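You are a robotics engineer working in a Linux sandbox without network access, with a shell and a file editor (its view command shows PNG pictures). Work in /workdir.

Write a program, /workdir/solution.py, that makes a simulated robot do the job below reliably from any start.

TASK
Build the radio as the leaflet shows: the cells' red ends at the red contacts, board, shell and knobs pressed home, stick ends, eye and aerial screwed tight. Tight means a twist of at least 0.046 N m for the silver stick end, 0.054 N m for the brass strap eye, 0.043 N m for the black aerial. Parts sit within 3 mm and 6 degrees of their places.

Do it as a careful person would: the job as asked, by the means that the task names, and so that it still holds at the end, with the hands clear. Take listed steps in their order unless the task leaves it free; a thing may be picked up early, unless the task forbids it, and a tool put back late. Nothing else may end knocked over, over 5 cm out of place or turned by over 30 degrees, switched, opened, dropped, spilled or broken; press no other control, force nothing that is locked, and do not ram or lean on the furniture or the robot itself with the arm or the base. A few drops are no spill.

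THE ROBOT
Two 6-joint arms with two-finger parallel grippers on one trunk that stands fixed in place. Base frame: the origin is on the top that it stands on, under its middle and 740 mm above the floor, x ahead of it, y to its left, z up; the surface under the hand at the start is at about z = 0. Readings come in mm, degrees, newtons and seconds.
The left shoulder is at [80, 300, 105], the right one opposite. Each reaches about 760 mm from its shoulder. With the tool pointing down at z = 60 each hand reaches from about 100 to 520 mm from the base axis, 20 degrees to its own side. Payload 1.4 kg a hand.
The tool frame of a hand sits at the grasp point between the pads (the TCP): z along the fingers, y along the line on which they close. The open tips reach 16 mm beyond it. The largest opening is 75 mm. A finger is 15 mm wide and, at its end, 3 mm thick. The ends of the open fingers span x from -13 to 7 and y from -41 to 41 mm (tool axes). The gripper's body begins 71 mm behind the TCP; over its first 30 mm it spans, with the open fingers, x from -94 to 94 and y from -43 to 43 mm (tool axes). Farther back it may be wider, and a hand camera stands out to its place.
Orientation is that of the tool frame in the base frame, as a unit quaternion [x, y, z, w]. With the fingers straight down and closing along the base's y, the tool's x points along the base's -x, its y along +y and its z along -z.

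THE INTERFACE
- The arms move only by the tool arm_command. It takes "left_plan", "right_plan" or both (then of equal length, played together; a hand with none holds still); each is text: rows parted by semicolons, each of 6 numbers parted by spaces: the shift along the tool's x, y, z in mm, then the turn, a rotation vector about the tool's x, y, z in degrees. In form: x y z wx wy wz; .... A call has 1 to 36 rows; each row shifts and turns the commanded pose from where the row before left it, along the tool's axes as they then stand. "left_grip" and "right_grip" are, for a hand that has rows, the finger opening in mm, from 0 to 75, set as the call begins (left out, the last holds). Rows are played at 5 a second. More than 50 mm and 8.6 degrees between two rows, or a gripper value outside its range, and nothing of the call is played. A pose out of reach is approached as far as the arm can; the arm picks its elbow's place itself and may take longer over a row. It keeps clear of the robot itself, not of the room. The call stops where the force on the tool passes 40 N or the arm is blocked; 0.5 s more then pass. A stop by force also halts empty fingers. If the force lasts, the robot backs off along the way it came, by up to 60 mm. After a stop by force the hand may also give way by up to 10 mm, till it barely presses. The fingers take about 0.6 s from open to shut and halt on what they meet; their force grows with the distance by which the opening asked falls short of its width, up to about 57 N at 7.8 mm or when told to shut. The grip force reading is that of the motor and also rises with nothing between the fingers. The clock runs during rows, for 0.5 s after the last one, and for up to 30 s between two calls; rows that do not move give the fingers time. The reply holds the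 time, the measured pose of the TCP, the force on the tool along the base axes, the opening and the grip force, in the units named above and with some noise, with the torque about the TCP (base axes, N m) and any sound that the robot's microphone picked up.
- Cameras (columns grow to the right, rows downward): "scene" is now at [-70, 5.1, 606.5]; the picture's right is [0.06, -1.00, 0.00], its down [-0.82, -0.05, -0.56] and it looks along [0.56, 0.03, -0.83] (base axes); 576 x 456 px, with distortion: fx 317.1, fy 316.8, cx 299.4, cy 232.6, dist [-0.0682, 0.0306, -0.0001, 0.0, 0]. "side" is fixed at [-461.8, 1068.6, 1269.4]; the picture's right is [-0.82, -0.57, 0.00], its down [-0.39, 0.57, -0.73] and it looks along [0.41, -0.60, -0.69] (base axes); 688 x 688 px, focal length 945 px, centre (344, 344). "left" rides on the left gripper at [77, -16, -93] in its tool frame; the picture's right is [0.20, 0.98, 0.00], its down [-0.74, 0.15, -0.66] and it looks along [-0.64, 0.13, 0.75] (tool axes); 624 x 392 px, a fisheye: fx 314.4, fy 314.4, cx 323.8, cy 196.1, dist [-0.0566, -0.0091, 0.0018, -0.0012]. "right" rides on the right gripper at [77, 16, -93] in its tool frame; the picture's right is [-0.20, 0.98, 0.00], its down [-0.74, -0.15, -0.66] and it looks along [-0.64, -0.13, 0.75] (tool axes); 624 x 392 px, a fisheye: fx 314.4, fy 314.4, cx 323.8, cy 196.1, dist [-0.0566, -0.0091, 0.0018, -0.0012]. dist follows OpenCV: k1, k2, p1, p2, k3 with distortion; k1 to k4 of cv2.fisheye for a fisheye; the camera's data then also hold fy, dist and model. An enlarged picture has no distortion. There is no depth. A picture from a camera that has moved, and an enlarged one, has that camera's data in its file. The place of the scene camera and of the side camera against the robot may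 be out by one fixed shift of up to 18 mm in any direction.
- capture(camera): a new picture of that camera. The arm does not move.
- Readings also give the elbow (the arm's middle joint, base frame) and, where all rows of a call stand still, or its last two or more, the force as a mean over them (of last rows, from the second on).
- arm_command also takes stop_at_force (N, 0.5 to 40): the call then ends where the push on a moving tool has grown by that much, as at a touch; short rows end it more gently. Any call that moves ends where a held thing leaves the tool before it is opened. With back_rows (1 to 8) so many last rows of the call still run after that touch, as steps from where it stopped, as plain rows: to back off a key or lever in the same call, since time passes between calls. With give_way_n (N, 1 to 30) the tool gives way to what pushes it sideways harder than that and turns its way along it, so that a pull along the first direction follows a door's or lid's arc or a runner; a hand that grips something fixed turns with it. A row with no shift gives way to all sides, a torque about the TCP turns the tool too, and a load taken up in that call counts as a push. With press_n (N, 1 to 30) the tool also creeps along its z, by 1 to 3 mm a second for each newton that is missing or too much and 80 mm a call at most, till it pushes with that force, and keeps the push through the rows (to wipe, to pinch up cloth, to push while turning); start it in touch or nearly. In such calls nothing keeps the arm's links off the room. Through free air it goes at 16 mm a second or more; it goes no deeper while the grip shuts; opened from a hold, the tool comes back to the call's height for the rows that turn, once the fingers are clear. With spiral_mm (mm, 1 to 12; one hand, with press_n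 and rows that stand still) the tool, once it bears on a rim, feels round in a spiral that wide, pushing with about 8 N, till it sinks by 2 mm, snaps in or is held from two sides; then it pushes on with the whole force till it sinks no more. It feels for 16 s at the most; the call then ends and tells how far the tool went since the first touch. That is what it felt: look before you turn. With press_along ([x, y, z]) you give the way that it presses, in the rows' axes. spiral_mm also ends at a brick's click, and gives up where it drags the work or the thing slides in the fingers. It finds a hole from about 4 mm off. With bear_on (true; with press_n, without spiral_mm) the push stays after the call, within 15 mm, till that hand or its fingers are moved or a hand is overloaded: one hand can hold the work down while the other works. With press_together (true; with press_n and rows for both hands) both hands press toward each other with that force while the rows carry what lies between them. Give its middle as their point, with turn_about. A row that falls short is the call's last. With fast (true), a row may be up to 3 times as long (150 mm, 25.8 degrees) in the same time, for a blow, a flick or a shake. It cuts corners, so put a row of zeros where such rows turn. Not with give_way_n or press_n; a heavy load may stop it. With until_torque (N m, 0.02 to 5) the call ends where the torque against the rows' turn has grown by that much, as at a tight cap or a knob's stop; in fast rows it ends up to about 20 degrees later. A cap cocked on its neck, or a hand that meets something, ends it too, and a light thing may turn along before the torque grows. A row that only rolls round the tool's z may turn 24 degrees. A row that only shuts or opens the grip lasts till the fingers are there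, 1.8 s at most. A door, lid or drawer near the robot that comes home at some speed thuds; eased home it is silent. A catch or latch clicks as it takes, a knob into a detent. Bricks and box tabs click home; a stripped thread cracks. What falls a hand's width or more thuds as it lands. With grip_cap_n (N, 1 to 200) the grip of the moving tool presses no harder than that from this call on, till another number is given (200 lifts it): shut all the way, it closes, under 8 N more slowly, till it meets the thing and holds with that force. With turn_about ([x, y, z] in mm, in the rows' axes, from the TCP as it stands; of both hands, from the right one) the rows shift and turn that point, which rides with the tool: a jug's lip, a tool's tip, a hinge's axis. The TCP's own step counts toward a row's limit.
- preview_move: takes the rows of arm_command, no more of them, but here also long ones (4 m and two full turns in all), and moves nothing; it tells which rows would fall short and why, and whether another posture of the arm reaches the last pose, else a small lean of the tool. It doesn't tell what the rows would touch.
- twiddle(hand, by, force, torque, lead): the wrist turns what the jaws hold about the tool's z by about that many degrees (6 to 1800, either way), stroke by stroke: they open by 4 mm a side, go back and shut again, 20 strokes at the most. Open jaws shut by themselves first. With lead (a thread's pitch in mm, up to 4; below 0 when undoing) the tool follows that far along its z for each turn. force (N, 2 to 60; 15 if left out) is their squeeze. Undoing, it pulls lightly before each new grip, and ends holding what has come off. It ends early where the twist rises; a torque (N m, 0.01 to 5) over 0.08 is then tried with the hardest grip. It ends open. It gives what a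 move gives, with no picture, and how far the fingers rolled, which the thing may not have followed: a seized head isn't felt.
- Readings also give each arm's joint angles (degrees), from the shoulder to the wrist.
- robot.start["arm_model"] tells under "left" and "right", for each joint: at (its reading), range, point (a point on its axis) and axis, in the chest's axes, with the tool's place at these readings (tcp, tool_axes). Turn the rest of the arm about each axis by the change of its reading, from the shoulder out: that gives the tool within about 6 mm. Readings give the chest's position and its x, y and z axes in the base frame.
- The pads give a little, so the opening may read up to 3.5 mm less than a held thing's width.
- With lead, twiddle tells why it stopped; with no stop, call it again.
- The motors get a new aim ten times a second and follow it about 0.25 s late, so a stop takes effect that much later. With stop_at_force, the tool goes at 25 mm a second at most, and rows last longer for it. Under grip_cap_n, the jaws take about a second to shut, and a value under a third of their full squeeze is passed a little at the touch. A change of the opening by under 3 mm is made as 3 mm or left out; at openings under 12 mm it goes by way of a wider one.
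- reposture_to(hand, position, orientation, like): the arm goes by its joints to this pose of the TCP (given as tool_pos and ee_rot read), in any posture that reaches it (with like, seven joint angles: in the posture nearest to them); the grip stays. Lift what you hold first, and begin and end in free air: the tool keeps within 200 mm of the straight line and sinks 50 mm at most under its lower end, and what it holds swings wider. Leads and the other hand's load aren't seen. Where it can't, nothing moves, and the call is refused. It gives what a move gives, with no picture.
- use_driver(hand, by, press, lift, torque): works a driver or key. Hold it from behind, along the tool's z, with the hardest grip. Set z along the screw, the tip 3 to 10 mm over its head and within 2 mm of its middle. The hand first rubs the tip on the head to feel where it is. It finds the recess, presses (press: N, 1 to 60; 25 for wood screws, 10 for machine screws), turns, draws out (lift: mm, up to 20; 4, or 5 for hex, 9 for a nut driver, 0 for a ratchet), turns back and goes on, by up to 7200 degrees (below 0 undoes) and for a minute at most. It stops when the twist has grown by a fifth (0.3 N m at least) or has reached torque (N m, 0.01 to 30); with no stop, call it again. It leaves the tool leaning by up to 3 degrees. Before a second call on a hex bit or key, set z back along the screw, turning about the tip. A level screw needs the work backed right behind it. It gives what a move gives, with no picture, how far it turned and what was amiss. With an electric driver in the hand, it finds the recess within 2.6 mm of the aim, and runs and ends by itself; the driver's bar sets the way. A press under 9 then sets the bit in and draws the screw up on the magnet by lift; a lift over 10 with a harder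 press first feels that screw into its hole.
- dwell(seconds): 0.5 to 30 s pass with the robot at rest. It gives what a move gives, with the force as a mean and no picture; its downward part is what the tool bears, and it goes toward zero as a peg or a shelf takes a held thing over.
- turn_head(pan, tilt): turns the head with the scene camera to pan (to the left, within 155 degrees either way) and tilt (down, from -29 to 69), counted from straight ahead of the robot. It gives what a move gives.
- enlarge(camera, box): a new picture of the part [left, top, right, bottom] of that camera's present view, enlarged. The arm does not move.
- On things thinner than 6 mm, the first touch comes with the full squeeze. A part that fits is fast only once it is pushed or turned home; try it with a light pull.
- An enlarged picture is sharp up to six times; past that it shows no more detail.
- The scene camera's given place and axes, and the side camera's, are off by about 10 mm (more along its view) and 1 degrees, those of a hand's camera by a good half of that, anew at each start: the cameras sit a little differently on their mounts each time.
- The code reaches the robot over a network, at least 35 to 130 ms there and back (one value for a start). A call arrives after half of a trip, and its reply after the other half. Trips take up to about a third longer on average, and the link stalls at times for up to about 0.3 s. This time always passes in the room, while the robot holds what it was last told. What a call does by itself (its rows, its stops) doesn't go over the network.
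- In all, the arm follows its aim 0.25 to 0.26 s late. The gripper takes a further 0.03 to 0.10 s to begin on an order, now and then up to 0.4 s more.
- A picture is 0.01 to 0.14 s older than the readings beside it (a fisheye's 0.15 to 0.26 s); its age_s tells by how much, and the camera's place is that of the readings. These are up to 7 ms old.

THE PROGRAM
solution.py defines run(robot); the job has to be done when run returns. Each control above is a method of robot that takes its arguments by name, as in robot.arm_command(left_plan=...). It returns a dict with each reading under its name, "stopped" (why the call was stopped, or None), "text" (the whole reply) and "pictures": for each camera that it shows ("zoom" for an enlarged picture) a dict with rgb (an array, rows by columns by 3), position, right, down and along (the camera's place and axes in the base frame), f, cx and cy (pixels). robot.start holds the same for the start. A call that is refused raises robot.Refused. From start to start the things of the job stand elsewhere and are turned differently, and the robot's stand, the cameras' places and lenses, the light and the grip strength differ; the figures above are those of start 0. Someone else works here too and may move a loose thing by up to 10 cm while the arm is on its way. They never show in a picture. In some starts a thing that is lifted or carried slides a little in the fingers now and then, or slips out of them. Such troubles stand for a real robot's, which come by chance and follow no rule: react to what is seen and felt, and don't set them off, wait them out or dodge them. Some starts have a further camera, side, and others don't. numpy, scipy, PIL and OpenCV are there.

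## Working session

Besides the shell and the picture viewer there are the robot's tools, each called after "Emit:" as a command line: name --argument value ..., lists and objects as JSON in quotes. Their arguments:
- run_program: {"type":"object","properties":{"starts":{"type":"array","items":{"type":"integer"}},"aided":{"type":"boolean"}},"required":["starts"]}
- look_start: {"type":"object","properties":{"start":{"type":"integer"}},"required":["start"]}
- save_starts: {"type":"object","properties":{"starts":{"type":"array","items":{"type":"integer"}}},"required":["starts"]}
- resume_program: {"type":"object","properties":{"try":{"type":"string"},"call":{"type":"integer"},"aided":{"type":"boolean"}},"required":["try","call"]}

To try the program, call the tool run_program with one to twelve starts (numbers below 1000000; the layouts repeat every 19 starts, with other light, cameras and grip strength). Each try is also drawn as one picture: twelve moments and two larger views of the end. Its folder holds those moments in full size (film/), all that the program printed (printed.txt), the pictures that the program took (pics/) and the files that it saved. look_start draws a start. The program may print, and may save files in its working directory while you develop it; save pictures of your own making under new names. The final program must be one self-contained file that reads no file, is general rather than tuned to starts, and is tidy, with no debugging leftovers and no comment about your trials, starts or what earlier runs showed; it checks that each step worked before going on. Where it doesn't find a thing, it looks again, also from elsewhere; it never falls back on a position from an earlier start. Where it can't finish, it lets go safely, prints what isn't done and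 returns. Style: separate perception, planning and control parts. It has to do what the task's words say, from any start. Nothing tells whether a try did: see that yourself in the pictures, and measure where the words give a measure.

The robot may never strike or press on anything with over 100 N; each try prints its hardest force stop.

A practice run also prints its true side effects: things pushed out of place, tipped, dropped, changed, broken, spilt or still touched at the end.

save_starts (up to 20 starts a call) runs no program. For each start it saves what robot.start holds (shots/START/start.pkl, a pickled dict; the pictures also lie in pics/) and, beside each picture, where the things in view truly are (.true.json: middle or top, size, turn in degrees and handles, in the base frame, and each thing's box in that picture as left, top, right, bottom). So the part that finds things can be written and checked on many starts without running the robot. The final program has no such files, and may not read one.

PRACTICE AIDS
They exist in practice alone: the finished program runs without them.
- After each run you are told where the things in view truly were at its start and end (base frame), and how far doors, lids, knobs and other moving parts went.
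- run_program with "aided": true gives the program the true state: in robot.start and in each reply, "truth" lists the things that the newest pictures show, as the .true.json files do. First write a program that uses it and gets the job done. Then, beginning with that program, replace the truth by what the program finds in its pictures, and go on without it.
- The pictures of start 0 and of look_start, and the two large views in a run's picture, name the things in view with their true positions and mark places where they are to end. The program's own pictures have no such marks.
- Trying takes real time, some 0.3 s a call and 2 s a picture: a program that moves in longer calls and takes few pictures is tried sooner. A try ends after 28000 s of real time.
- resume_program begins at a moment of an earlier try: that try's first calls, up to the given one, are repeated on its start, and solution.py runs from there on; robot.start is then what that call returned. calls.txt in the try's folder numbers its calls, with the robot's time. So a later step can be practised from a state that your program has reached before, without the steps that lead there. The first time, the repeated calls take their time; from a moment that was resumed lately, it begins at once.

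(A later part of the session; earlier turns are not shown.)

```bash
cd /workdir && cat src/d_camera.py src/e_fit.py src/f_find.py src/g_map.py
```

```text
# ======================================================================
# Perception: cameras
# ======================================================================

class Lens:
    """Projects points of a camera's frame into its plain, distorted picture."""

    def __init__(self, data):
        self.focal = np.array([data['f'], data.get('fy', data['f'])])
        self.centre = np.array([data['cx'], data['cy']])
        self.size = np.array(data['rgb'].shape[1::-1])
        self.fisheye = data.get('model') == 'fisheye'
        self.dist = np.r_[data.get('dist', []), np.zeros(5)]

    def pixels(self, points):
        points = np.atleast_2d(points)
        k = self.dist
        radius = norm(points[:, :2]) + 1e-9
        if self.fisheye:
            t = np.arctan2(radius, points[:, 2])
            bent = t * (1 + k[0] * t ** 2 + k[1] * t ** 4 + k[2] * t ** 6 + k[3] * t ** 8)
        else:
            t = radius / np.maximum(points[:, 2], 1e-6)
            bent = t * (1 + k[0] * t ** 2 + k[1] * t ** 4 + k[4] * t ** 6)
        return self.centre + self.focal * points[:, :2] * (bent / radius)[:, None]


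def camera_pose(data):
    axes = np.array([data['right'], data['down'], data['along']], float).T
    u, _, v = np.linalg.svd(axes)
    return pose(data['position'], u @ v)


class Picture:
    """An enlarged, undistorted picture, with the camera's pose T as well as it is known."""

    def __init__(self, data, T=None, hiders=()):
        self.rgb = np.asarray(data['rgb'])
        self.f = data['f']
        self.centre = np.array([data['cx'], data['cy']], float)
        self.size = np.array(self.rgb.shape[1::-1])
        self.T = camera_pose(data) if T is None else T
        self.hiders = list(hiders)  # the camera's own hand, if it has one
        self.tones = cv2.GaussianBlur(np.log(self.rgb.astype(np.float32) + 12), (0, 0), 0.8)

    @property
    def eye(self):
        return self.T[:3, 3]

    def project(self, points):
        local = apply(inverse(self.T), points)
        return self.centre + self.f * local[..., :2] / np.maximum(local[..., 2:], 1e-6)

    def rays(self, pixels):
        flat = (np.asarray(pixels, float) - self.centre) / self.f
        return np.concatenate([flat, np.ones_like(flat[..., :1])], axis=-1) @ self.T[:3, :3].T

    def at_height(self, pixels, height):
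        rays = self.rays(pixels)
        return self.eye + rays * (height - self.eye[2]) / np.minimum(rays[..., 2:], -1e-3)

    def scale(self, point):
        """Pixels to the mm at this point."""
        return self.f / apply(inverse(self.T), point)[..., 2]

    def contains(self, pixels, margin=0):
        return ((pixels >= margin) & (pixels <= self.size - 1 - margin)).all(axis=-1)

    def sample(self, layer, pixels):
        pixels = np.asarray(pixels, np.float32)
        if not pixels.size:
            return np.zeros(pixels.shape[:-1] + layer.shape[2:])
        grid = pixels.reshape(len(pixels), -1, 2)
        values = cv2.remap(layer, grid, None, cv2.INTER_LINEAR, borderMode=cv2.BORDER_REPLICATE)
        return values.reshape(pixels.shape[:-1] + layer.shape[2:])


# ======================================================================
# Perception: fitting a shape to the edges in pictures
# ======================================================================

EDGE_CONTRAST = 0.035  # change of log colour per pixel at which an edge counts half


@dataclass
class Fit:
    T: np.ndarray            # the shape's pose
    support: float           # share of the visible edge points that lie on an edge of the picture
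    length: float            # mm of edge that were in view
    information: np.ndarray  # inverse covariance of a step along the shape's own axes


def hidden(points, eye, hiders):
    """For each point: does one of the hiders, given as (shape, pose, skin), stand in front of it?"""
    behind = np.zeros(len(points), bool)
    for shape, T, skin in hiders:
        back = inverse(T)
        behind |= shape.hides(apply(back, points), apply(back, eye), skin)
    return behind


class Outline:
    """The edge points of a shape that one picture can show."""

    def __init__(self, picture, shape, T, hiders=(), limit=900):
        eye = apply(inverse(T), picture.eye)
        points, tangents = shape.edges_from(eye)
        world = apply(T, points)
        keep = np.flatnonzero(picture.contains(picture.project(world), 4) & (picture.scale(world) > 0)
                              & (norm(np.cross(tangents, unit(points - eye))) > 0.25))
        stride = len(keep) // (2 * limit) + 1
        keep = keep[::stride]
        keep = keep[~shape.hides(points[keep], eye)]
        keep = keep[~hidden(world[keep], picture.eye, hiders)]
        self.picture, self.chosen, self.points, self.tangents = picture, keep, points[keep], tangents[keep]
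        self.spacing = shape.spacing * stride
        self.pixels = picture.project(world[keep])
        self.scale = picture.scale(world[keep])
        along = unit(picture.project(apply(T, self.points + 0.1 * self.tangents)) - self.pixels)
        self.normals = np.c_[-along[:, 1], along[:, 0]]
        self.found = self.strength = None

    def search(self, reach, count=4):
        """Notes the strongest edges within reach (mm) across each point, as offsets in pixels."""
        scale = np.median(self.scale)
        pitch = max(1.0, reach * scale / 16)
        half = int(np.ceil(reach * scale / pitch)) + 4
        offsets = pitch * np.arange(-half, half + 1)
        along = self.normals @ [[0, -1], [1, 0]]
        sideways = np.linspace(-1, 1, 5) * max(1.5, 0.5 * scale * min(self.spacing, 2.0))
        grid = (self.pixels[:, None, None] + offsets[:, None] * self.normals[:, None, None]
                + sideways[:, None, None] * along[:, None, None])
        profile = self.picture.sample(self.picture.tones, grid).mean(axis=1)
        slope = norm(profile[:, 3:-1] - profile[:, 1:-3] + 0.5 * (profile[:, 4:] - profile[:, :-4])) / 4
        left, middle, right = slope[:, :-2], slope[:, 1:-1], slope[:, 2:]
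        peaks = np.where((middle >= left) & (middle > right), middle, 0)
        best = np.argsort(-peaks, axis=1)[:, :count]
        left, middle, right, peaks = (np.take_along_axis(a, best, 1) for a in (left, middle, right, peaks))
        between = np.clip(0.5 * (left - right) / np.minimum(left - 2 * middle + right, -1e-9), -0.5, 0.5)
        self.found = offsets[best + 3] + pitch * between
        self.strength = peaks ** 2 / (peaks ** 2 + EDGE_CONTRAST ** 2)
        return self

    def misses(self, T):
        """How far (mm) each noted edge lies from its point at pose T, and how a step of T moves the point."""
        to_camera = inverse(self.picture.T) @ T
        local = apply(to_camera, self.points)
        pixels = self.picture.centre + self.picture.f * local[:, :2] / local[:, 2:]
        moved = ((pixels - self.pixels) * self.normals).sum(axis=1)
        pull = np.c_[self.normals, -(self.normals * local[:, :2]).sum(axis=1) / local[:, 2]] @ to_camera[:3, :3]
        return (self.found - moved[:, None]) / self.scale[:, None], np.c_[pull, np.radians(np.cross(self.points, pull))]

    def blur(self, spread):
        """The spread (mm) to allow, which is never finer than the pixels."""
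        return np.hypot(spread, 0.8 / self.scale)

    def votes(self, misses, spread):
        return self.strength * np.exp(-0.5 * (misses / self.blur(spread)[:, None]) ** 2)


def belief(T, shift, tilt, spin=None, axes=np.eye(3)):
    """Information matrix for steps of T, from tolerances along and about the given world axes."""
    shift, turns = np.broadcast_to(shift, 3), np.broadcast_to(tilt, 3).astype(float)
    if spin is not None:
        turns[2] = spin
    local = np.kron(np.eye(2), axes.T @ T[:3, :3])
    return local.T @ np.diag(1.0 / np.r_[shift, turns] ** 2) @ local


def fit_shape(pictures, shape, T, prior, hiders=None, reaches=(4.0, 2.0, 1.0), expected=None):
    """Moves the shape from pose T until its edges lie on those of the pictures.

    The prior (an information matrix) holds it near the expected pose, or else near T.
    hiders gives for each picture the (shape, pose, skin) of what may stand in front.
    """
    expected = T if expected is None else expected
    hiders = hiders or [()] * len(pictures)
    information, outlines = np.zeros((6, 6)), []
    for reach in reaches:
        outlines = [Outline(p, shape, T, h) for p, h in zip(pictures, hiders)]
        outlines = [o.search(reach) for o in outlines if len(o.points) > 5]
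        for spread in reach * np.array([0.5, 0.35, 0.25, 0.17, 0.12, 0.12]):
            information, gradient = np.zeros((6, 6)), -prior @ step_between(expected, T)
            for outline in outlines:
                misses, slopes = outline.misses(T)
                votes = outline.votes(misses, spread)
                votes /= votes.sum(axis=1, keepdims=True) + 0.25
                votes *= (outline.spacing / 5.0 / outline.blur(max(spread / 2, 0.12)) ** 2)[:, None]
                information += (slopes.T * votes.sum(axis=1)) @ slopes
                gradient += slopes.T @ (votes * misses).sum(axis=1)
            T = stepped(T, np.linalg.solve(information + prior, gradient))
    length = sum(o.spacing * len(o.points) for o in outlines)
    agreeing = sum(o.spacing * o.votes(o.misses(T)[0], 0.25).max(axis=1).sum() for o in outlines)
    return Fit(T, agreeing / max(length, 1.0), length, information)


# ======================================================================
# Perception: finding a part in a picture
# ======================================================================

# Each colour as log red/green, log blue/green, the spread of these, and its
# range of log brightness against the mat.
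PAINTS = {
    'red': (1.00, -0.09, 0.28, -1.7, 1.0), 'orange': (0.58, -0.88, 0.22, -1.2, 1.0),
    'yellow': (0.15, -0.95, 0.22, -0.6, 1.5), 'brass': (0.10, -0.76, 0.25, -1.0, 1.2),
    'blue': (-0.66, 0.48, 0.25, -1.1, 1.0), 'purple': (0.50, 0.76, 0.25, -1.5, 1.0),
    'green': (-0.72, -0.38, 0.18, -1.2, 0.0), 'screen': (-0.13, -0.21, 0.18, -0.1, 1.5),
    'black': (-0.04, 0.00, 0.30, -4.0, -0.55), 'silver': (-0.03, -0.02, 0.19, -0.75, 1.5),
    'shell': (-0.04, 0.04, 0.2, -1.6, 0.1), 'white': (0.01, -0.01, 0.15, 0.0, 1.5), 'mat': (-0.37, -0.22, 0.14, -1.0, 1.0)}
EDGE_DIRECTIONS = 8


def hue_likeness(tones, colour):
    red, blue, spread = PAINTS[colour][:3]
    distance = (tones[..., 0] - tones[..., 1] - red) ** 2 + (tones[..., 2] - tones[..., 1] - blue) ** 2
    return np.exp(-0.5 * (distance / spread ** 2) ** 2)


def mat_brightness(tones):
    """The log brightness that the mat has in this light, from the mat or else from the table."""
    tones = tones[::4, ::4].reshape(-1, 3)
    green = hue_likeness(tones, 'mat') > 0.5
    return np.median(tones[green, 1]) if green.mean() > 0.1 else np.percentile(tones[:, 1], 70) - 0.3


def likeness(tones, level, colour):
    """How well, from 0 to 1, these pixels show the colour."""
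    low, high = PAINTS[colour][3:]
    brightness = tones[..., 1] - level
    return hue_likeness(tones, colour) * np.clip(0.5 + 3 * np.minimum(brightness - low, high - brightness), 0, 1)


def structure(tones):
    """The entries xx, yy, xy of the structure tensor of each pixel."""
    gx, gy = cv2.Sobel(tones, cv2.CV_32F, 1, 0) / 8, cv2.Sobel(tones, cv2.CV_32F, 0, 1) / 8
    return (gx * gx).sum(axis=2), (gy * gy).sum(axis=2), (gx * gy).sum(axis=2)


def visible_spots(picture, shape, T, hiders=()):
    """Pixels, colours and weights of the painted spots that the picture can show."""
    eye = apply(inverse(T), picture.eye)
    points, normals = shape.spots[:, :3], shape.spots[:, 3:]
    pixels = picture.project(apply(T, points))
    keep = np.flatnonzero(((unit(eye - points) * normals).sum(axis=1) > 0.25) & picture.contains(pixels, 2))
    keep = keep[~shape.hides(points[keep], eye)]
    keep = keep[~hidden(apply(T, points[keep]), picture.eye, hiders)]
    _, group, counts = np.unique(shape.paints[keep], return_inverse=True, return_counts=True)
    weights = counts[group] ** -0.5
    return pixels[keep], shape.paints[keep], weights / max(weights.sum(), 1e-9)


def colour_agreement(picture, shape, T, hiders=()):
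    pixels, colours, weights = visible_spots(picture, shape, T, hiders)
    tones, level = picture.sample(picture.tones, pixels), mat_brightness(picture.tones)
    return sum(likeness(tones[colours == c], level, c) @ weights[colours == c] for c in set(colours))


class Matcher:
    """Slides the looks of a shape over a coarse cut-out of a picture."""

    RADIUS = 24  # pixels that the shape's radius takes in the cut-out

    def __init__(self, picture, shape, centre, radius, reach):
        self.picture, self.shape, self.colours = picture, shape, sorted(set(shape.paints))
        scale = picture.scale(centre)
        self.zoom = min(1.0, self.RADIUS / (radius * scale))
        self.reach = int(np.ceil(reach * scale * self.zoom))
        half = int(1.7 * radius * scale * self.zoom) + self.reach
        self.origin = picture.project(centre) - half / self.zoom
        smooth = cv2.GaussianBlur(picture.tones, (0, 0), 0.4 / self.zoom)
        to_cut = self.zoom * np.c_[np.eye(2), -self.origin]
        tones = cv2.warpAffine(smooth, to_cut, (2 * half + 1,) * 2, borderMode=cv2.BORDER_REPLICATE)
        xx, yy, xy = structure(tones)
        direction, strength = np.arctan2(2 * xy, xx - yy) / 2, (xx + yy) / (xx + yy + 0.05 ** 2)
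        layers = [cv2.GaussianBlur(strength * np.cos(direction - np.pi * k / EDGE_DIRECTIONS) ** 8, (0, 0), 0.8)
                  for k in range(EDGE_DIRECTIONS)]
        level = mat_brightness(picture.tones)
        layers += [likeness(tones, level, colour) for colour in self.colours]
        self.windows = np.lib.stride_tricks.sliding_window_view(
            np.array(layers, np.float32), (2 * self.reach + 1,) * 2, axis=(1, 2))

    def _votes(self, layers, pixels):
        cells = np.round((pixels - self.origin) * self.zoom).astype(int) - self.reach
        columns, rows = np.clip(cells, 0, self.windows.shape[1] - 1).T
        return self.windows[layers, rows, columns]

    def slide(self, T, middle, hiders=()):
        """The best score of the shape so turned, and its pose there, at the same height."""
        outline = Outline(self.picture, self.shape, T, hiders, limit=80)
        if len(outline.points) < 10:
            return 0.0, T
        directions = np.arctan2(outline.normals[:, 1], outline.normals[:, 0]) * EDGE_DIRECTIONS / np.pi
        scores = self._votes(np.round(directions).astype(int) % EDGE_DIRECTIONS, outline.pixels).mean(axis=0)
        pixels, colours, weights = visible_spots(self.picture, self.shape, T, hiders)
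        if len(pixels):
            layers = EDGE_DIRECTIONS + np.searchsorted(self.colours, colours)
            scores = scores + 0.4 * np.tensordot(weights, self._votes(layers, pixels), 1)
        row, column = np.unravel_index(scores.argmax(), scores.shape)
        centre = apply(T, middle)
        pixel = self.picture.project(centre) + (np.array([column, row]) - self.reach) / self.zoom
        return scores.max(), shifted(T, self.picture.at_height(pixel, centre[2]) - centre)


def narrowing(reach):
    """Search reaches that halve down to about a millimetre."""
    return np.geomspace(max(reach, 2.0), 1.0, max(2, round(np.log2(reach)) + 1))


def resting_turns(kind, step=8.0):
    """All the ways in which a part of this kind can lie on a level surface."""
    for up in kind.rests:
        period = 360 if abs(up[2]) < 0.5 else 360 / kind.symmetry if kind.symmetry else step
        for yaw in np.linspace(0, period, round(period / step), endpoint=False):
            yield rot_z(yaw) @ turn_onto(up, Z)


def underside(shape, T):
    """Points along the edges and the lowest lines of a shape at pose T."""
    centres, axes, radii = shape.rounds[:, :3], shape.rounds[:, 3:6], shape.rounds[:, 6:7]
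    lowest = centres - radii * unit(T[2, :3] - axes * (axes @ T[2, :3])[:, None])
    return apply(T, np.vstack([shape.edges[:, :3], lowest]))


def same_look(kind, A, B, shift=4.0, angle=20.0):
    """Do two poses of a part come to the same, as far as its symmetry lets one tell?"""
    if norm(apply(A, kind.middle) - apply(B, kind.middle)) > shift:
        return False
    return norm(step_between(A, nearest_twin(kind.symmetry, B, A))[3:]) < angle


def nearest_twin(symmetry, T, like):
    """Among the poses that this symmetry makes the same as T, the one that is turned most like the other."""
    D = T[:3, :3].T @ like[:3, :3]
    spin = np.degrees(np.arctan2(D[1, 0] - D[0, 1], D[0, 0] + D[1, 1]))
    if symmetry:
        spin = round(spin * symmetry / 360) * 360 / symmetry
    return T @ pose(R=rot_z(spin))


@dataclass
class Sighting:
    T: np.ndarray
    score: float         # from 0 to 1, by edges and colours
    lead: float = 1.0    # by how much it beats the best different reading of the picture


def judge(picture, kind, fit, hiders=()):
    colours = colour_agreement(picture, kind.shape, fit.T, hiders)
    return Sighting(fit.T, fit.support * (0.3 + 0.7 * colours) if fit.length > kind.radius else 0.0)


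def fit_resting(picture, kind, T, ground, hiders=()):
    """Fits a part that rests on the ground, a height map: level if it can be, else leaning."""
    shape, reaches = kind.shape, narrowing(0.14 * kind.radius)

    def settled(T):
        points = underside(shape, T)
        return shifted(T, -Z * (points[:, 2] - ground.floor(points)).min())

    fit = fit_shape([picture], shape, T, belief(T, (10, 10, 1), 1, 15), [hiders], reaches)
    leaning = fit
    for tolerance, reach in ((5, reaches), (1.5, reaches[-2:])):
        expected = settled(leaning.T)
        leaning = fit_shape([picture], shape, leaning.T, belief(expected, (10, 10, tolerance), 10, 15),
                            [hiders], reach, expected)
    return judge(picture, kind, leaning if leaning.support > fit.support + 0.03 else fit, hiders)


def locate(picture, kind, near, reach, ground, hiders=(), tries=5):
    """Looks for a resting part within reach of a point, however it may lie."""
    floor = ground.floor(near[None])[0]
    matcher = Matcher(picture, kind.shape, near, kind.radius, reach + 0.5 * kind.radius)
    matches = []
    for R in resting_turns(kind):
        height = floor - ((kind.corners - kind.middle) @ R[2]).min()
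        centre = picture.at_height(picture.project(near), height)
        matches.append(matcher.slide(pose(centre - R @ kind.middle, R), kind.middle, hiders))
    matches.sort(key=lambda match: -match[0])
    starts = []
    for score, T in matches:
        if len(starts) < tries and score > 0.8 * matches[0][0] and not any(same_look(kind, T, S) for S in starts):
            starts.append(T)
    sightings = []
    for T in starts:
        centre = apply(T, kind.middle)
        lift = ground.floor(centre[None])[0] - floor
        T = shifted(T, picture.at_height(picture.project(centre), centre[2] + lift) - centre)
        sightings.append(fit_resting(picture, kind, T, ground, hiders))
    return best_of(kind, sightings)


def best_of(kind, sightings):
    best = max(sightings, key=lambda s: s.score)
    rivals = [s.score for s in sightings if not same_look(kind, s.T, best.T, kind.radius / 2, 35)]
    return Sighting(best.T, best.score, best.score - max(rivals, default=0.0))


def find_radio(picture, guess, reach, yaws, tilt):
    """Fits the back shell to a picture whose camera may be far from where it is thought to be."""
    matcher = Matcher(picture, BACK, guess[:3, 3], 75, reach)
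    matches = sorted((matcher.slide(guess @ pose(R=rot_z(yaw)), 8 * Z, picture.hiders) for yaw in yaws), key=lambda m: -m[0])
    fits = []
    for T, first in itertools.product([matches[0][1], guess, matches[1][1]], (6, 14)):
        fit = fit_shape([picture], BACK, T, belief(T, 20, tilt), [picture.hiders], narrowing(first))
        fits.append(fit_shape([picture], BACK, fit.T, belief(T, 40, 2 * tilt), [picture.hiders], (2, 1, 0.7)))
        if fits[-1].support > 0.68:
            break
    return max(fits, key=lambda fit: fit.support)


def find_fingers(pictures, openings):
    """Fits the fingers to pictures that are posed in the tool's frame, each with its own opening."""
    prior, first = belief(np.eye(4), 6, 0.6), finger_shape(openings[0])
    starts = [pose(shift) for shift in itertools.product((-7, 0, 7), (-6, 0, 6), (-7, 0, 7))]
    rough = [fit_shape(pictures[:1], first, T, prior, reaches=(4, 2), expected=np.eye(4)) for T in starts]
    T = max(rough, key=lambda fit: fit.support).T
    return [fit_shape([picture], finger_shape(opening), T, prior, reaches=(2, 1, 0.7), expected=np.eye(4))
            for picture, opening in zip(pictures, openings)]


def fit_held(picture, kind, T, tool, hiders):
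    """Fits a part between the fingers: where it is expected, or else where it has slid."""
    axes = tool[:3, :3]
    firm = fit_shape([picture], kind.shape, T, belief(T, (1.2, 0.4, 0.4), (0.4, 0.5, 0.4), axes=axes), [hiders], (3, 1.5, 1))
    loose = belief(T, (4, 0.5, 5), (0.7, 8, 0.7), axes=axes)
    slid = max((fit_shape([picture], kind.shape, shifted(T, -drop * Z), loose, [hiders], (5, 2.5, 1.5, 1), T)
                for drop in (0, 5)), key=lambda fit: fit.support)
    return judge(picture, kind, slid if slid.support > firm.support + 0.06 else firm, hiders)


def come_to_rest(kind, T, ground):
    """The pose into which a part that is let go at pose T will most likely settle."""
    upward = T[2, :3]
    choices = [Z, -Z, unit(upward * (1, 1, 0))] if not kind.spins else [side * axis for side in (1, -1) for axis in (X, Y, Z)]
    R = turn_onto(T[:3, :3] @ max(choices, key=lambda up: up @ upward), Z) @ T[:3, :3]
    centre = apply(T, kind.middle)
    centre[2] = ground.floor(centre) - ((kind.corners - kind.middle) @ R[2]).min()
    return pose(centre - R @ kind.middle, R)


# ======================================================================
# Perception: what stands where
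# ======================================================================

class HeightMap:
    """The height of whatever stands on the table, in cells of a millimetre."""

    ORIGIN, SIZE = np.array([-150, -700]), (1000, 1550)
    MARGINS = (1, 3, 6, 12, 18, 24)

    def __init__(self, things):
        """things lists (shape, pose) pairs."""
        self.heights = np.zeros(self.SIZE, np.float32)
        solids = [apply(T, corners) for shape, T in things for corners in shape.solids]
        for corners in sorted(solids, key=lambda c: c[:, 2].max()):
            outline = cv2.convexHull(np.round(16 * (corners[:, :2] - self.ORIGIN)[:, ::-1]).astype(np.int32))
            cv2.fillConvexPoly(self.heights, outline, float(corners[:, 2].max()), shift=4)

    @staticmethod
    def _disc(radius):
        return cv2.getStructuringElement(cv2.MORPH_ELLIPSE, (2 * radius + 1,) * 2)

    def _widened(self):
        layers = [self.heights]
        for growth in np.diff(np.r_[0, self.MARGINS]):
            layers.append(cv2.dilate(layers[-1], self._disc(growth)))
        return np.array(layers[1:])

    def _narrowed(self):
        return cv2.erode(self.heights, self._disc(2))

    def _cells(self, points):
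        return tuple(np.clip((points[..., k] - self.ORIGIN[k] + 0.5).astype(int), 0, self.SIZE[k] - 1) for k in (0, 1))

    def height(self, points, level):
        """The greatest height within the margin of this level around each point."""
        return self._widened[(np.minimum(level, len(self.MARGINS) - 1), *self._cells(points))]

    def floor(self, points):
        """The height of what is wide enough to carry a part at these points."""
        return self._narrowed[self._cells(points)]


@dataclass(eq=False)
class Part:
    kind: Kind
    T: np.ndarray = None  # None while it is in a hand or its place is unknown
    seat: int = None      # which of its kind's seats it has been put on
    sure: bool = True     # false while it is open which end of it has the hole


class Bench:
    """The table with the arms, the radio, the leaflet and the parts."""

    def __init__(self, arms, radio):
        self.arms, self.radio = arms, radio
        self.leaflet = (ANY_LEAFLET, np.eye(4))
        self.parts = [Part(kind) for kind in LEAFLET_ORDER for _ in kind.seats]

    def seat_pose(self, kind, seat):
        return self.radio @ kind.seats[seat]

    def placed(self, without=None):
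        return [part for part in self.parts if part.T is not None and part is not without]

    def heights(self, without=None):
        fixed = [(MAT, self.radio), (BACK, self.radio), (WALLS, self.radio), (STAND, np.eye(4)),
                 (self.leaflet[0], self.radio @ self.leaflet[1])]
        return HeightMap(fixed + [(part.kind.shape, part.T) for part in self.placed(without)])

    def hiders(self, picture, point, radius, without=None):
        """What may stand between a picture's camera and a ball around this point."""
        def in_the_way(centre, size):
            sight = point - picture.eye
            along = np.clip((centre - picture.eye) @ sight / (sight @ sight), 0, 1)
            return norm(picture.eye + along * sight - centre) < size + radius
        things = [(part.kind.shape, part.T, 1.0) for part in self.placed(without)
                  if in_the_way(apply(part.T, part.kind.middle), part.kind.radius)]
        if without is not BACK and in_the_way(self.radio[:3, 3], 120):
            things.append((BACK, self.radio, 1.0))
        return things + picture.hiders
```

```bash
cd /workdir && cat src/h_arms.py src/i_calibration.py src/m_rig.py
```

```text
# ======================================================================
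# Arms: kinematics
#
# Joint angles q are turn, shoulder, elbow, wrist pitch, wrist yaw and
# roll. All functions here take whole arrays of postures or poses.
# ======================================================================

JOINT_RANGE = np.array([[-148, -88, 2, -88, 2, -118], [173, 118, 175, 88, 178, 118]], float)


def turns_about(axis, angles):
    """Rotation matrices about axis 0, 1 or 2."""
    a, b = (axis + 1) % 3, (axis + 2) % 3
    R = np.zeros(np.shape(angles) + (3, 3))
    R[..., axis, axis] = 1
    R[..., a, a] = R[..., b, b] = np.cos(np.radians(angles))
    R[..., b, a] = np.sin(np.radians(angles))
    R[..., a, b] = -R[..., b, a]
    return R


def poses(positions, R):
    T = np.zeros(positions.shape[:-1] + (4, 4))
    T[..., :3, :3], T[..., :3, 3], T[..., 3, 3] = R, positions, 1
    return T


def joint_margin(q):
    """Degrees left to the nearest end of a joint's range; far below zero if out of reach."""
    return np.nan_to_num(np.minimum(q - JOINT_RANGE[0], JOINT_RANGE[1] - q).min(axis=-1), nan=-99)


class Arm:
    """An arm's links, with as much of its errors as is known."""

    SHOULDER, TCP = np.array([20.0, 0, 105]), np.array([-44.0, 0, -166.3])
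    UPPER, FOREARM, BEND, WRIST = 264.0, 252.24, 13.76, 74.0
    MASSES = (1.3, 1.0, 0.5, 0.4, 0.7)  # kg, of the links after the shoulder

    def __init__(self, side, errors=np.zeros((4, 6))):
        self.side = side
        self.sign = 1 if side == 'right' else -1
        self.set_errors(errors)

    def set_errors(self, errors):
        """Rows: the joints' offsets, their sag per N m, the step of the camera's mount and that of the base."""
        self.offsets, self.softness, self.mount_step, base_step = errors
        self.base, self.base_axes = np.array([60, -300 * self.sign, 0]) + base_step[:3], turn(base_step[3:])

    def chain(self, q):
        """The places of shoulder, elbow and the two wrist joints, the axes of all joints, and the tool's pose."""
        q = np.moveaxis(q + self.offsets, -1, 0)
        turned = self.base_axes @ turns_about(2, self.sign * q[0])
        shoulder = self.base + turned @ self.SHOULDER
        elbow = shoulder + self.UPPER * (turned @ turns_about(1, q[1]))[..., 2]
        wrist = elbow + self.FOREARM * (turned @ turns_about(1, q[1] + q[2] - self.BEND))[..., 2]
        pitched = turned @ turns_about(1, q[1] + q[2] + q[3] - 180)
        palm = wrist - self.WRIST * pitched[..., 2]
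        yawed = pitched @ turns_about(0, self.sign * (90 - q[4]))
        rolled = yawed @ turns_about(2, -self.sign * q[5])
        axes = [self.sign * turned[..., 2]] + 3 * [turned[..., 1]] + [-self.sign * pitched[..., 0], -self.sign * yawed[..., 2]]
        return [shoulder, elbow, wrist, palm], axes, poses(palm + rolled @ self.TCP, rolled @ DOWN)

    def forward(self, q):
        return self.chain(q)[2]

    def backward(self, T):
        """The joint angles, elbow up, for these poses of the tool; NaN where the arm is too short."""
        R = self.base_axes.T @ T[..., :3, :3] @ DOWN
        palm = (T[..., :3, 3] - self.base) @ self.base_axes - R @ self.TCP
        swing = np.degrees(np.arctan2(palm[..., 1], palm[..., 0]))
        M = turns_about(2, -swing) @ R
        pitch = np.arctan2(M[..., 0, 2], M[..., 2, 2])
        out = np.hypot(palm[..., 0], palm[..., 1]) + self.WRIST * np.sin(pitch) - self.SHOULDER[0]
        up = palm[..., 2] + self.WRIST * np.cos(pitch) - self.SHOULDER[2]
        cosine = (out ** 2 + up ** 2 - self.UPPER ** 2 - self.FOREARM ** 2) / (2 * self.UPPER * self.FOREARM)
        bend = np.arccos(np.where(np.abs(cosine) <= 1, cosine, np.nan))
        lift = np.arctan2(out, up) - np.arctan2(self.FOREARM * np.sin(bend), self.UPPER + self.FOREARM * np.cos(bend))
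        lift, bend = np.degrees(lift), np.degrees(bend) + self.BEND
        yaw = 90 + self.sign * np.degrees(np.arcsin(np.clip(M[..., 1, 2], -1, 1)))
        roll = -self.sign * np.degrees(np.arctan2(M[..., 1, 0], M[..., 1, 1]))
        pitch = np.degrees(pitch) + 180 - lift - bend
        return np.stack([self.sign * swing, lift, bend, pitch, yaw, roll], axis=-1) - self.offsets

    def sag(self, q):
        """How far each joint gives under the arm's own weight."""
        (shoulder, elbow, wrist, palm), axes, T = self.chain(q)
        centres = [(shoulder + elbow) / 2, (elbow + wrist) / 2, wrist, palm, (T @ [-40, 0, -100, 1])[..., :3]]
        torques = [0 * palm[..., 0]]
        for k, joint in enumerate([shoulder, elbow, wrist, palm, palm]):
            lever = sum(mass * (centre - joint) for mass, centre in zip(self.MASSES[k:], centres[k:]))
            torques.append((axes[k + 1] * np.cross(lever, -9.81e-3 * Z)).sum(axis=-1))
        return self.softness * np.stack(torques, axis=-1)


# ======================================================================
# Arms: correcting the readings by sight
# ======================================================================

def carried(T):
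    """The matrix that turns a small step of a frame into the step of pose T, which rides on that frame."""
    back = T[:3, :3].T
    return np.block([[back, np.radians(back @ np.cross(np.eye(3), T[:3, 3]).T)], [np.zeros((3, 3)), back]])


class Calibration:
    """The errors of both arms and the place of the radio, estimated together from the hands' cameras."""

    USUAL_ERRORS = [(0, 0.2, 0, 0, 0, 0), (0, 0.04, 0.06, 0.34, 1.05, 0.2), (0, 0, 0, 0, 0, 0), (0, 0, -0.8, 0, -0.8, 0)]
    ERROR_SPREADS = [(0.7, 0.5, 0.7, 1.6, 1.8, 1.8), (0.01, 0.03, 0.06, 0.1, 0.25, 0.3), (6, 6, 6, 0.7, 0.7, 0.7),
                     (6, 4, 1.2, 0.3, 0.35, 0.01)]
    USUAL = np.r_[np.ravel(2 * USUAL_ERRORS), 0, 0, 0]
    SPREADS = np.r_[np.ravel(2 * ERROR_SPREADS), 25, 25, 2]
    UNEXPLAINED = np.diag(np.repeat((0.3, 0.07), 3) ** 2)

    def __init__(self, stated_mounts):
        """stated_mounts gives for each arm the pose of its camera in the tool's frame, as the robot tells it."""
        self.stated_mounts, self.arms = stated_mounts, list(stated_mounts)
        self.rough_radio = np.eye(4)
        self.covariance = np.diag(self.SPREADS ** 2)
        self.views = []
        self._adopt(self.USUAL)

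    def _places(self, arm):
        return 24 * self.arms.index(arm) + np.arange(24).reshape(4, 6)

    def _adopt(self, values):
        self.values = values
        for arm in self.arms:
            arm.set_errors(values[self._places(arm)])

    def mount(self, arm):
        return stepped(self.stated_mounts[arm], arm.mount_step)

    @property
    def radio(self):
        x, y, yaw = self.values[-3:]
        return self.rough_radio @ pose((x, y, 0), rot_z(yaw))

    def _expected(self, arm, read):
        """The camera's pose against the radio at these joint readings, or against the tool if there are none."""
        if read is None:
            return self.mount(arm)
        return inverse(self.radio) @ arm.forward(read + arm.sag(read)) @ self.mount(arm)

    def slopes(self, arm, read):
        """How the expected pose of the camera steps with each of the estimated values."""
        values, centre = self.values, self._expected(arm, read)
        slopes = np.zeros(centre.shape[:-2] + (6, len(values)))
        for k in [*self._places(arm).ravel(), -3, -2, -1]:
            self._adopt(values + 0.01 * np.eye(len(values))[k])
            D = np.linalg.solve(centre, self._expected(arm, read))
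            slopes[..., k] = np.concatenate([D[..., :3, 3], np.degrees(D[..., [2, 0, 1], [1, 2, 0]])], axis=-1) / 0.01
        self._adopt(values)
        return slopes

    def add_view(self, arm, read, camera, fit):
        """Takes in a fit of the radio, or of the fingers if read is None, made with the camera at this pose."""
        seen = inverse(fit.T) @ camera
        covariance = np.linalg.inv(fit.information + 1e-3 * np.eye(6))
        if read is None:
            covariance += np.diag([0.6, 0.2, 0.8, 0.2, 0.2, 0.3]) ** 2
        covariance = carried(seen) @ covariance @ carried(seen).T + self.UNEXPLAINED * (read is not None)
        self.views.append((arm, read, seen, np.linalg.inv(covariance)))
        slopes = [self.slopes(*view[:2]) for view in self.views]
        for _ in range(3):
            information, gradient = np.diag(self.SPREADS ** -2), (self.USUAL - self.values) / self.SPREADS ** 2
            for (arm, read, seen, weight), slope in zip(self.views, slopes):
                miss = step_between(self._expected(arm, read), seen)
                weight = weight / max(1, miss @ weight @ miss / 30) ** 0.5
                information += slope.T @ weight @ slope
                gradient += slope.T @ weight @ miss
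            self.covariance = np.linalg.inv(information)
            self._adopt(self.values + self.covariance @ gradient)

    def doubt(self, slopes):
        """How much a view with these slopes would tell."""
        spread = slopes @ self.covariance @ slopes.swapaxes(-1, -2) + self.UNEXPLAINED
        return np.linalg.slogdet(spread)[1] - np.linalg.slogdet(self.UNEXPLAINED)[1]


# ======================================================================
# Control: moves and pictures
# ======================================================================

FRICTION_PLAY = np.array([0.3, 0.8, 1.0, 1.0, 0.3, 0.8])  # a joint has to be turned so far to be sure to follow


class Setback(Exception):
    """A step went otherwise than planned."""


def plan_text(rows):
    return '; '.join(' '.join(f'{value:.3f}' for value in row) for row in rows)


def rows_along(start, path, pace, easing):
    """Rows from the start through a dense path of poses, each at most pace mm long, and ever shorter if easing."""
    rows, last = [], start
    for T, following in zip(path, [*path[1:], None]):
        step = None if following is None else step_between(last, following)
        longest = min(pace, 1 + 0.4 * norm(path[-1][:3, 3] - last[:3, 3])) if easing else pace
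        if step is None or norm(step[:3]) > longest or norm(step[3:]) > 8.3:
            for U in straight(last, T, 45)[1:] if norm(step_between(last, T)[3:]) > 8.5 else [T]:
                rows.append(step_between(last, U))
                last = U
    return rows


def zoom_box(lens, camera, point, radius):
    """The part of a camera's plain picture that holds a ball around a point."""
    centre = apply(inverse(camera), point)
    pixel, half = lens.pixels(centre)[0], radius * lens.focal[0] / norm(centre)
    pixel = np.clip(pixel, half / 2, lens.size - half / 2)
    return [int(v) for v in np.r_[np.maximum(pixel - half, 0), np.minimum(pixel + half, lens.size)]]


class Rig:
    """The robot, with its latest readings and what is known of its errors."""

    def __init__(self, robot):
        self.robot, self.readings = robot, robot.start
        pictures = robot.start['pictures']
        self.hands = {arm: Hand(self, arm, Lens(pictures[arm.side])) for arm in (Arm('left'), Arm('right'))}
        self.calibration = Calibration({arm: inverse(hand.read_pose) @ camera_pose(pictures[arm.side])
                                        for arm, hand in self.hands.items()})
        self.scene_lens, self.scene_camera = Lens(pictures['scene']), camera_pose(pictures['scene'])

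    def call(self, control, **arguments):
        try:
            reply = getattr(self.robot, control)(**arguments)
        except self.robot.Refused as refusal:
            raise Setback(f'{control} was refused: {refusal}') from refusal
        if 'left_tool_pos' in reply:
            self.readings = reply
        return reply

    def scene_picture(self, point, radius):
        box = zoom_box(self.scene_lens, self.scene_camera, point, radius)
        return Picture(self.call('enlarge', camera='scene', box=box)['pictures']['zoom'], self.scene_camera)


class Hand:
    """One arm with its gripper and camera. All poses given to it are true ones, not readings."""

    def __init__(self, rig, arm, lens):
        self.rig, self.arm, self.lens = rig, arm, lens
        self.ideal = Arm(arm.side)  # the arm as the robot's readings have it
        self.parked = False

    def reading(self, name):
        return self.rig.readings[f'{self.arm.side}_{name}']

    @property
    def read_pose(self):
        return pose(self.reading('tool_pos'), Rotation.from_quat(self.reading('ee_rot')).as_matrix())

    @property
    def joints(self):
        read = self.ideal.backward(self.read_pose)
        return read + self.arm.sag(read)

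    @property
    def T(self):
        return self.arm.forward(self.joints)

    @property
    def width(self):
        return self.reading('width')

    def picture(self, point, radius):
        """An enlarged picture of a ball around a point; it also notes the joint readings and the tool's pose."""
        calibration = self.rig.calibration
        box = zoom_box(self.lens, self.T @ calibration.mount(self.arm), point, radius)
        data = self.rig.call('enlarge', camera=self.arm.side, box=box)['pictures']['zoom']
        read = self.ideal.backward(camera_pose(data) @ inverse(calibration.stated_mounts[self.arm]))
        tool = self.arm.forward(read + self.arm.sag(read))
        picture = Picture(data, tool @ calibration.mount(self.arm), [(finger_shape(round(2 * self.width) / 2), tool, -0.4)])
        picture.read, picture.tool = read, tool
        return picture

    def commands(self, postures):
        """The poses to ask for, so that the arm comes to these postures."""
        return self.ideal.forward(postures - self.arm.sag(postures))

    def rows(self, stretches, pace, easing=False):
        """Rows along stretches of postures, with a halt after each."""
        rows, last = [], self.read_pose
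        for postures in stretches:
            if not np.isfinite(postures).all():
                raise Setback('a pose is out of reach')
            path = self.commands(postures)
            rows += rows_along(last, path, pace, easing) + [np.zeros(6)]
            last = path[-1]
        return rows

    def play(self, rows, opening=None, **options):
        self.parked = False
        if opening is not None:
            options[f'{self.arm.side}_grip'] = float(np.clip(opening, 0, 75))
        for first in range(0, len(rows), 36):
            reply = self.rig.call('arm_command', **{f'{self.arm.side}_plan': plan_text(rows[first:first + 36])}, **options)
            if reply['stopped'] or 'out of reach' in reply['text']:
                break
        return reply

    def follow(self, stretches, opening=None, pace=42.0):
        """A move through free air."""
        reply = self.play(self.rows(stretches, pace) + [np.zeros(6)], opening)
        miss = step_between(self.T, self.arm.forward(stretches[-1][-1]))
        if reply['stopped'] or norm(miss[:3]) > 15 or norm(miss[3:]) > 6:
            raise Setback(f'the {self.arm.side} arm stopped short: {reply["stopped"] or "out of reach"}')

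    def line_to(self, T):
        return [self.arm.backward(straight(self.T, T, 0.5))]

    def go_straight(self, T, opening=None, pace=15.0):
        self.follow(self.line_to(T), opening, pace)

    def ease_to(self, T, opening=None):
        """Goes straight to T, slowly over the last millimetres, where the joints' friction then lags evenly."""
        self.play(self.rows(self.line_to(T), 12, easing=True), opening)

    def settle_at(self, T, tolerance, back, free=False):
        """Comes to rest at T by backing off and approaching anew, each time making up for the last miss.

        The tolerance is given across and along the way back. If the tool is free to swerve, every joint is moved.
        """
        goal = self.arm.backward(T)
        away = self.arm.backward(shifted(T, 4 * back)) - goal
        away = np.where(away > 0, 1, -1) * np.maximum(np.abs(away), FRICTION_PLAY * free)
        for _ in range(4):
            miss = self.T[:3, 3] - T[:3, 3]
            if norm(np.cross(miss, back)) < tolerance[0] and abs(miss @ back) < tolerance[1]:
                return
            path = [self.read_pose, *self.commands(np.linspace(goal + away, goal, 5))]
            rows = [step_between(A, B) for A, B in zip(path, path[1:])]
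            self.play([rows[0], np.zeros(6), *rows[1:], np.zeros(6)])

    def feel_to(self, T, force):
        """Goes straight toward T until the tool is pushed back with this force. True if it met something."""
        return bool(self.play(self.rows(self.line_to(T), 2.5), stop_at_force=force)['stopped'])

    def press(self, force, seconds, **options):
        """Pushes straight down, from a touch or nearly."""
        return self.play([np.zeros(6)] * round(5 * seconds), press_n=force,
                         press_along=[float(v) for v in -self.T[2, :3]], **options)

    def grip(self, opening, **options):
        return self.play([np.zeros(6)], opening, **options)

    def falls_short(self, stretches):
        """Would the robot refuse part of this way, to keep clear of itself?"""
        path = np.vstack(stretches)
        path = self.commands(path[np.linspace(0, len(path) - 1, 24).astype(int)])
        rows = [step_between(A, B) for A, B in zip([self.read_pose, *path], path)]
        return 'fall short' in self.rig.call('preview_move', **{f'{self.arm.side}_plan': plan_text(rows)})['text']
```

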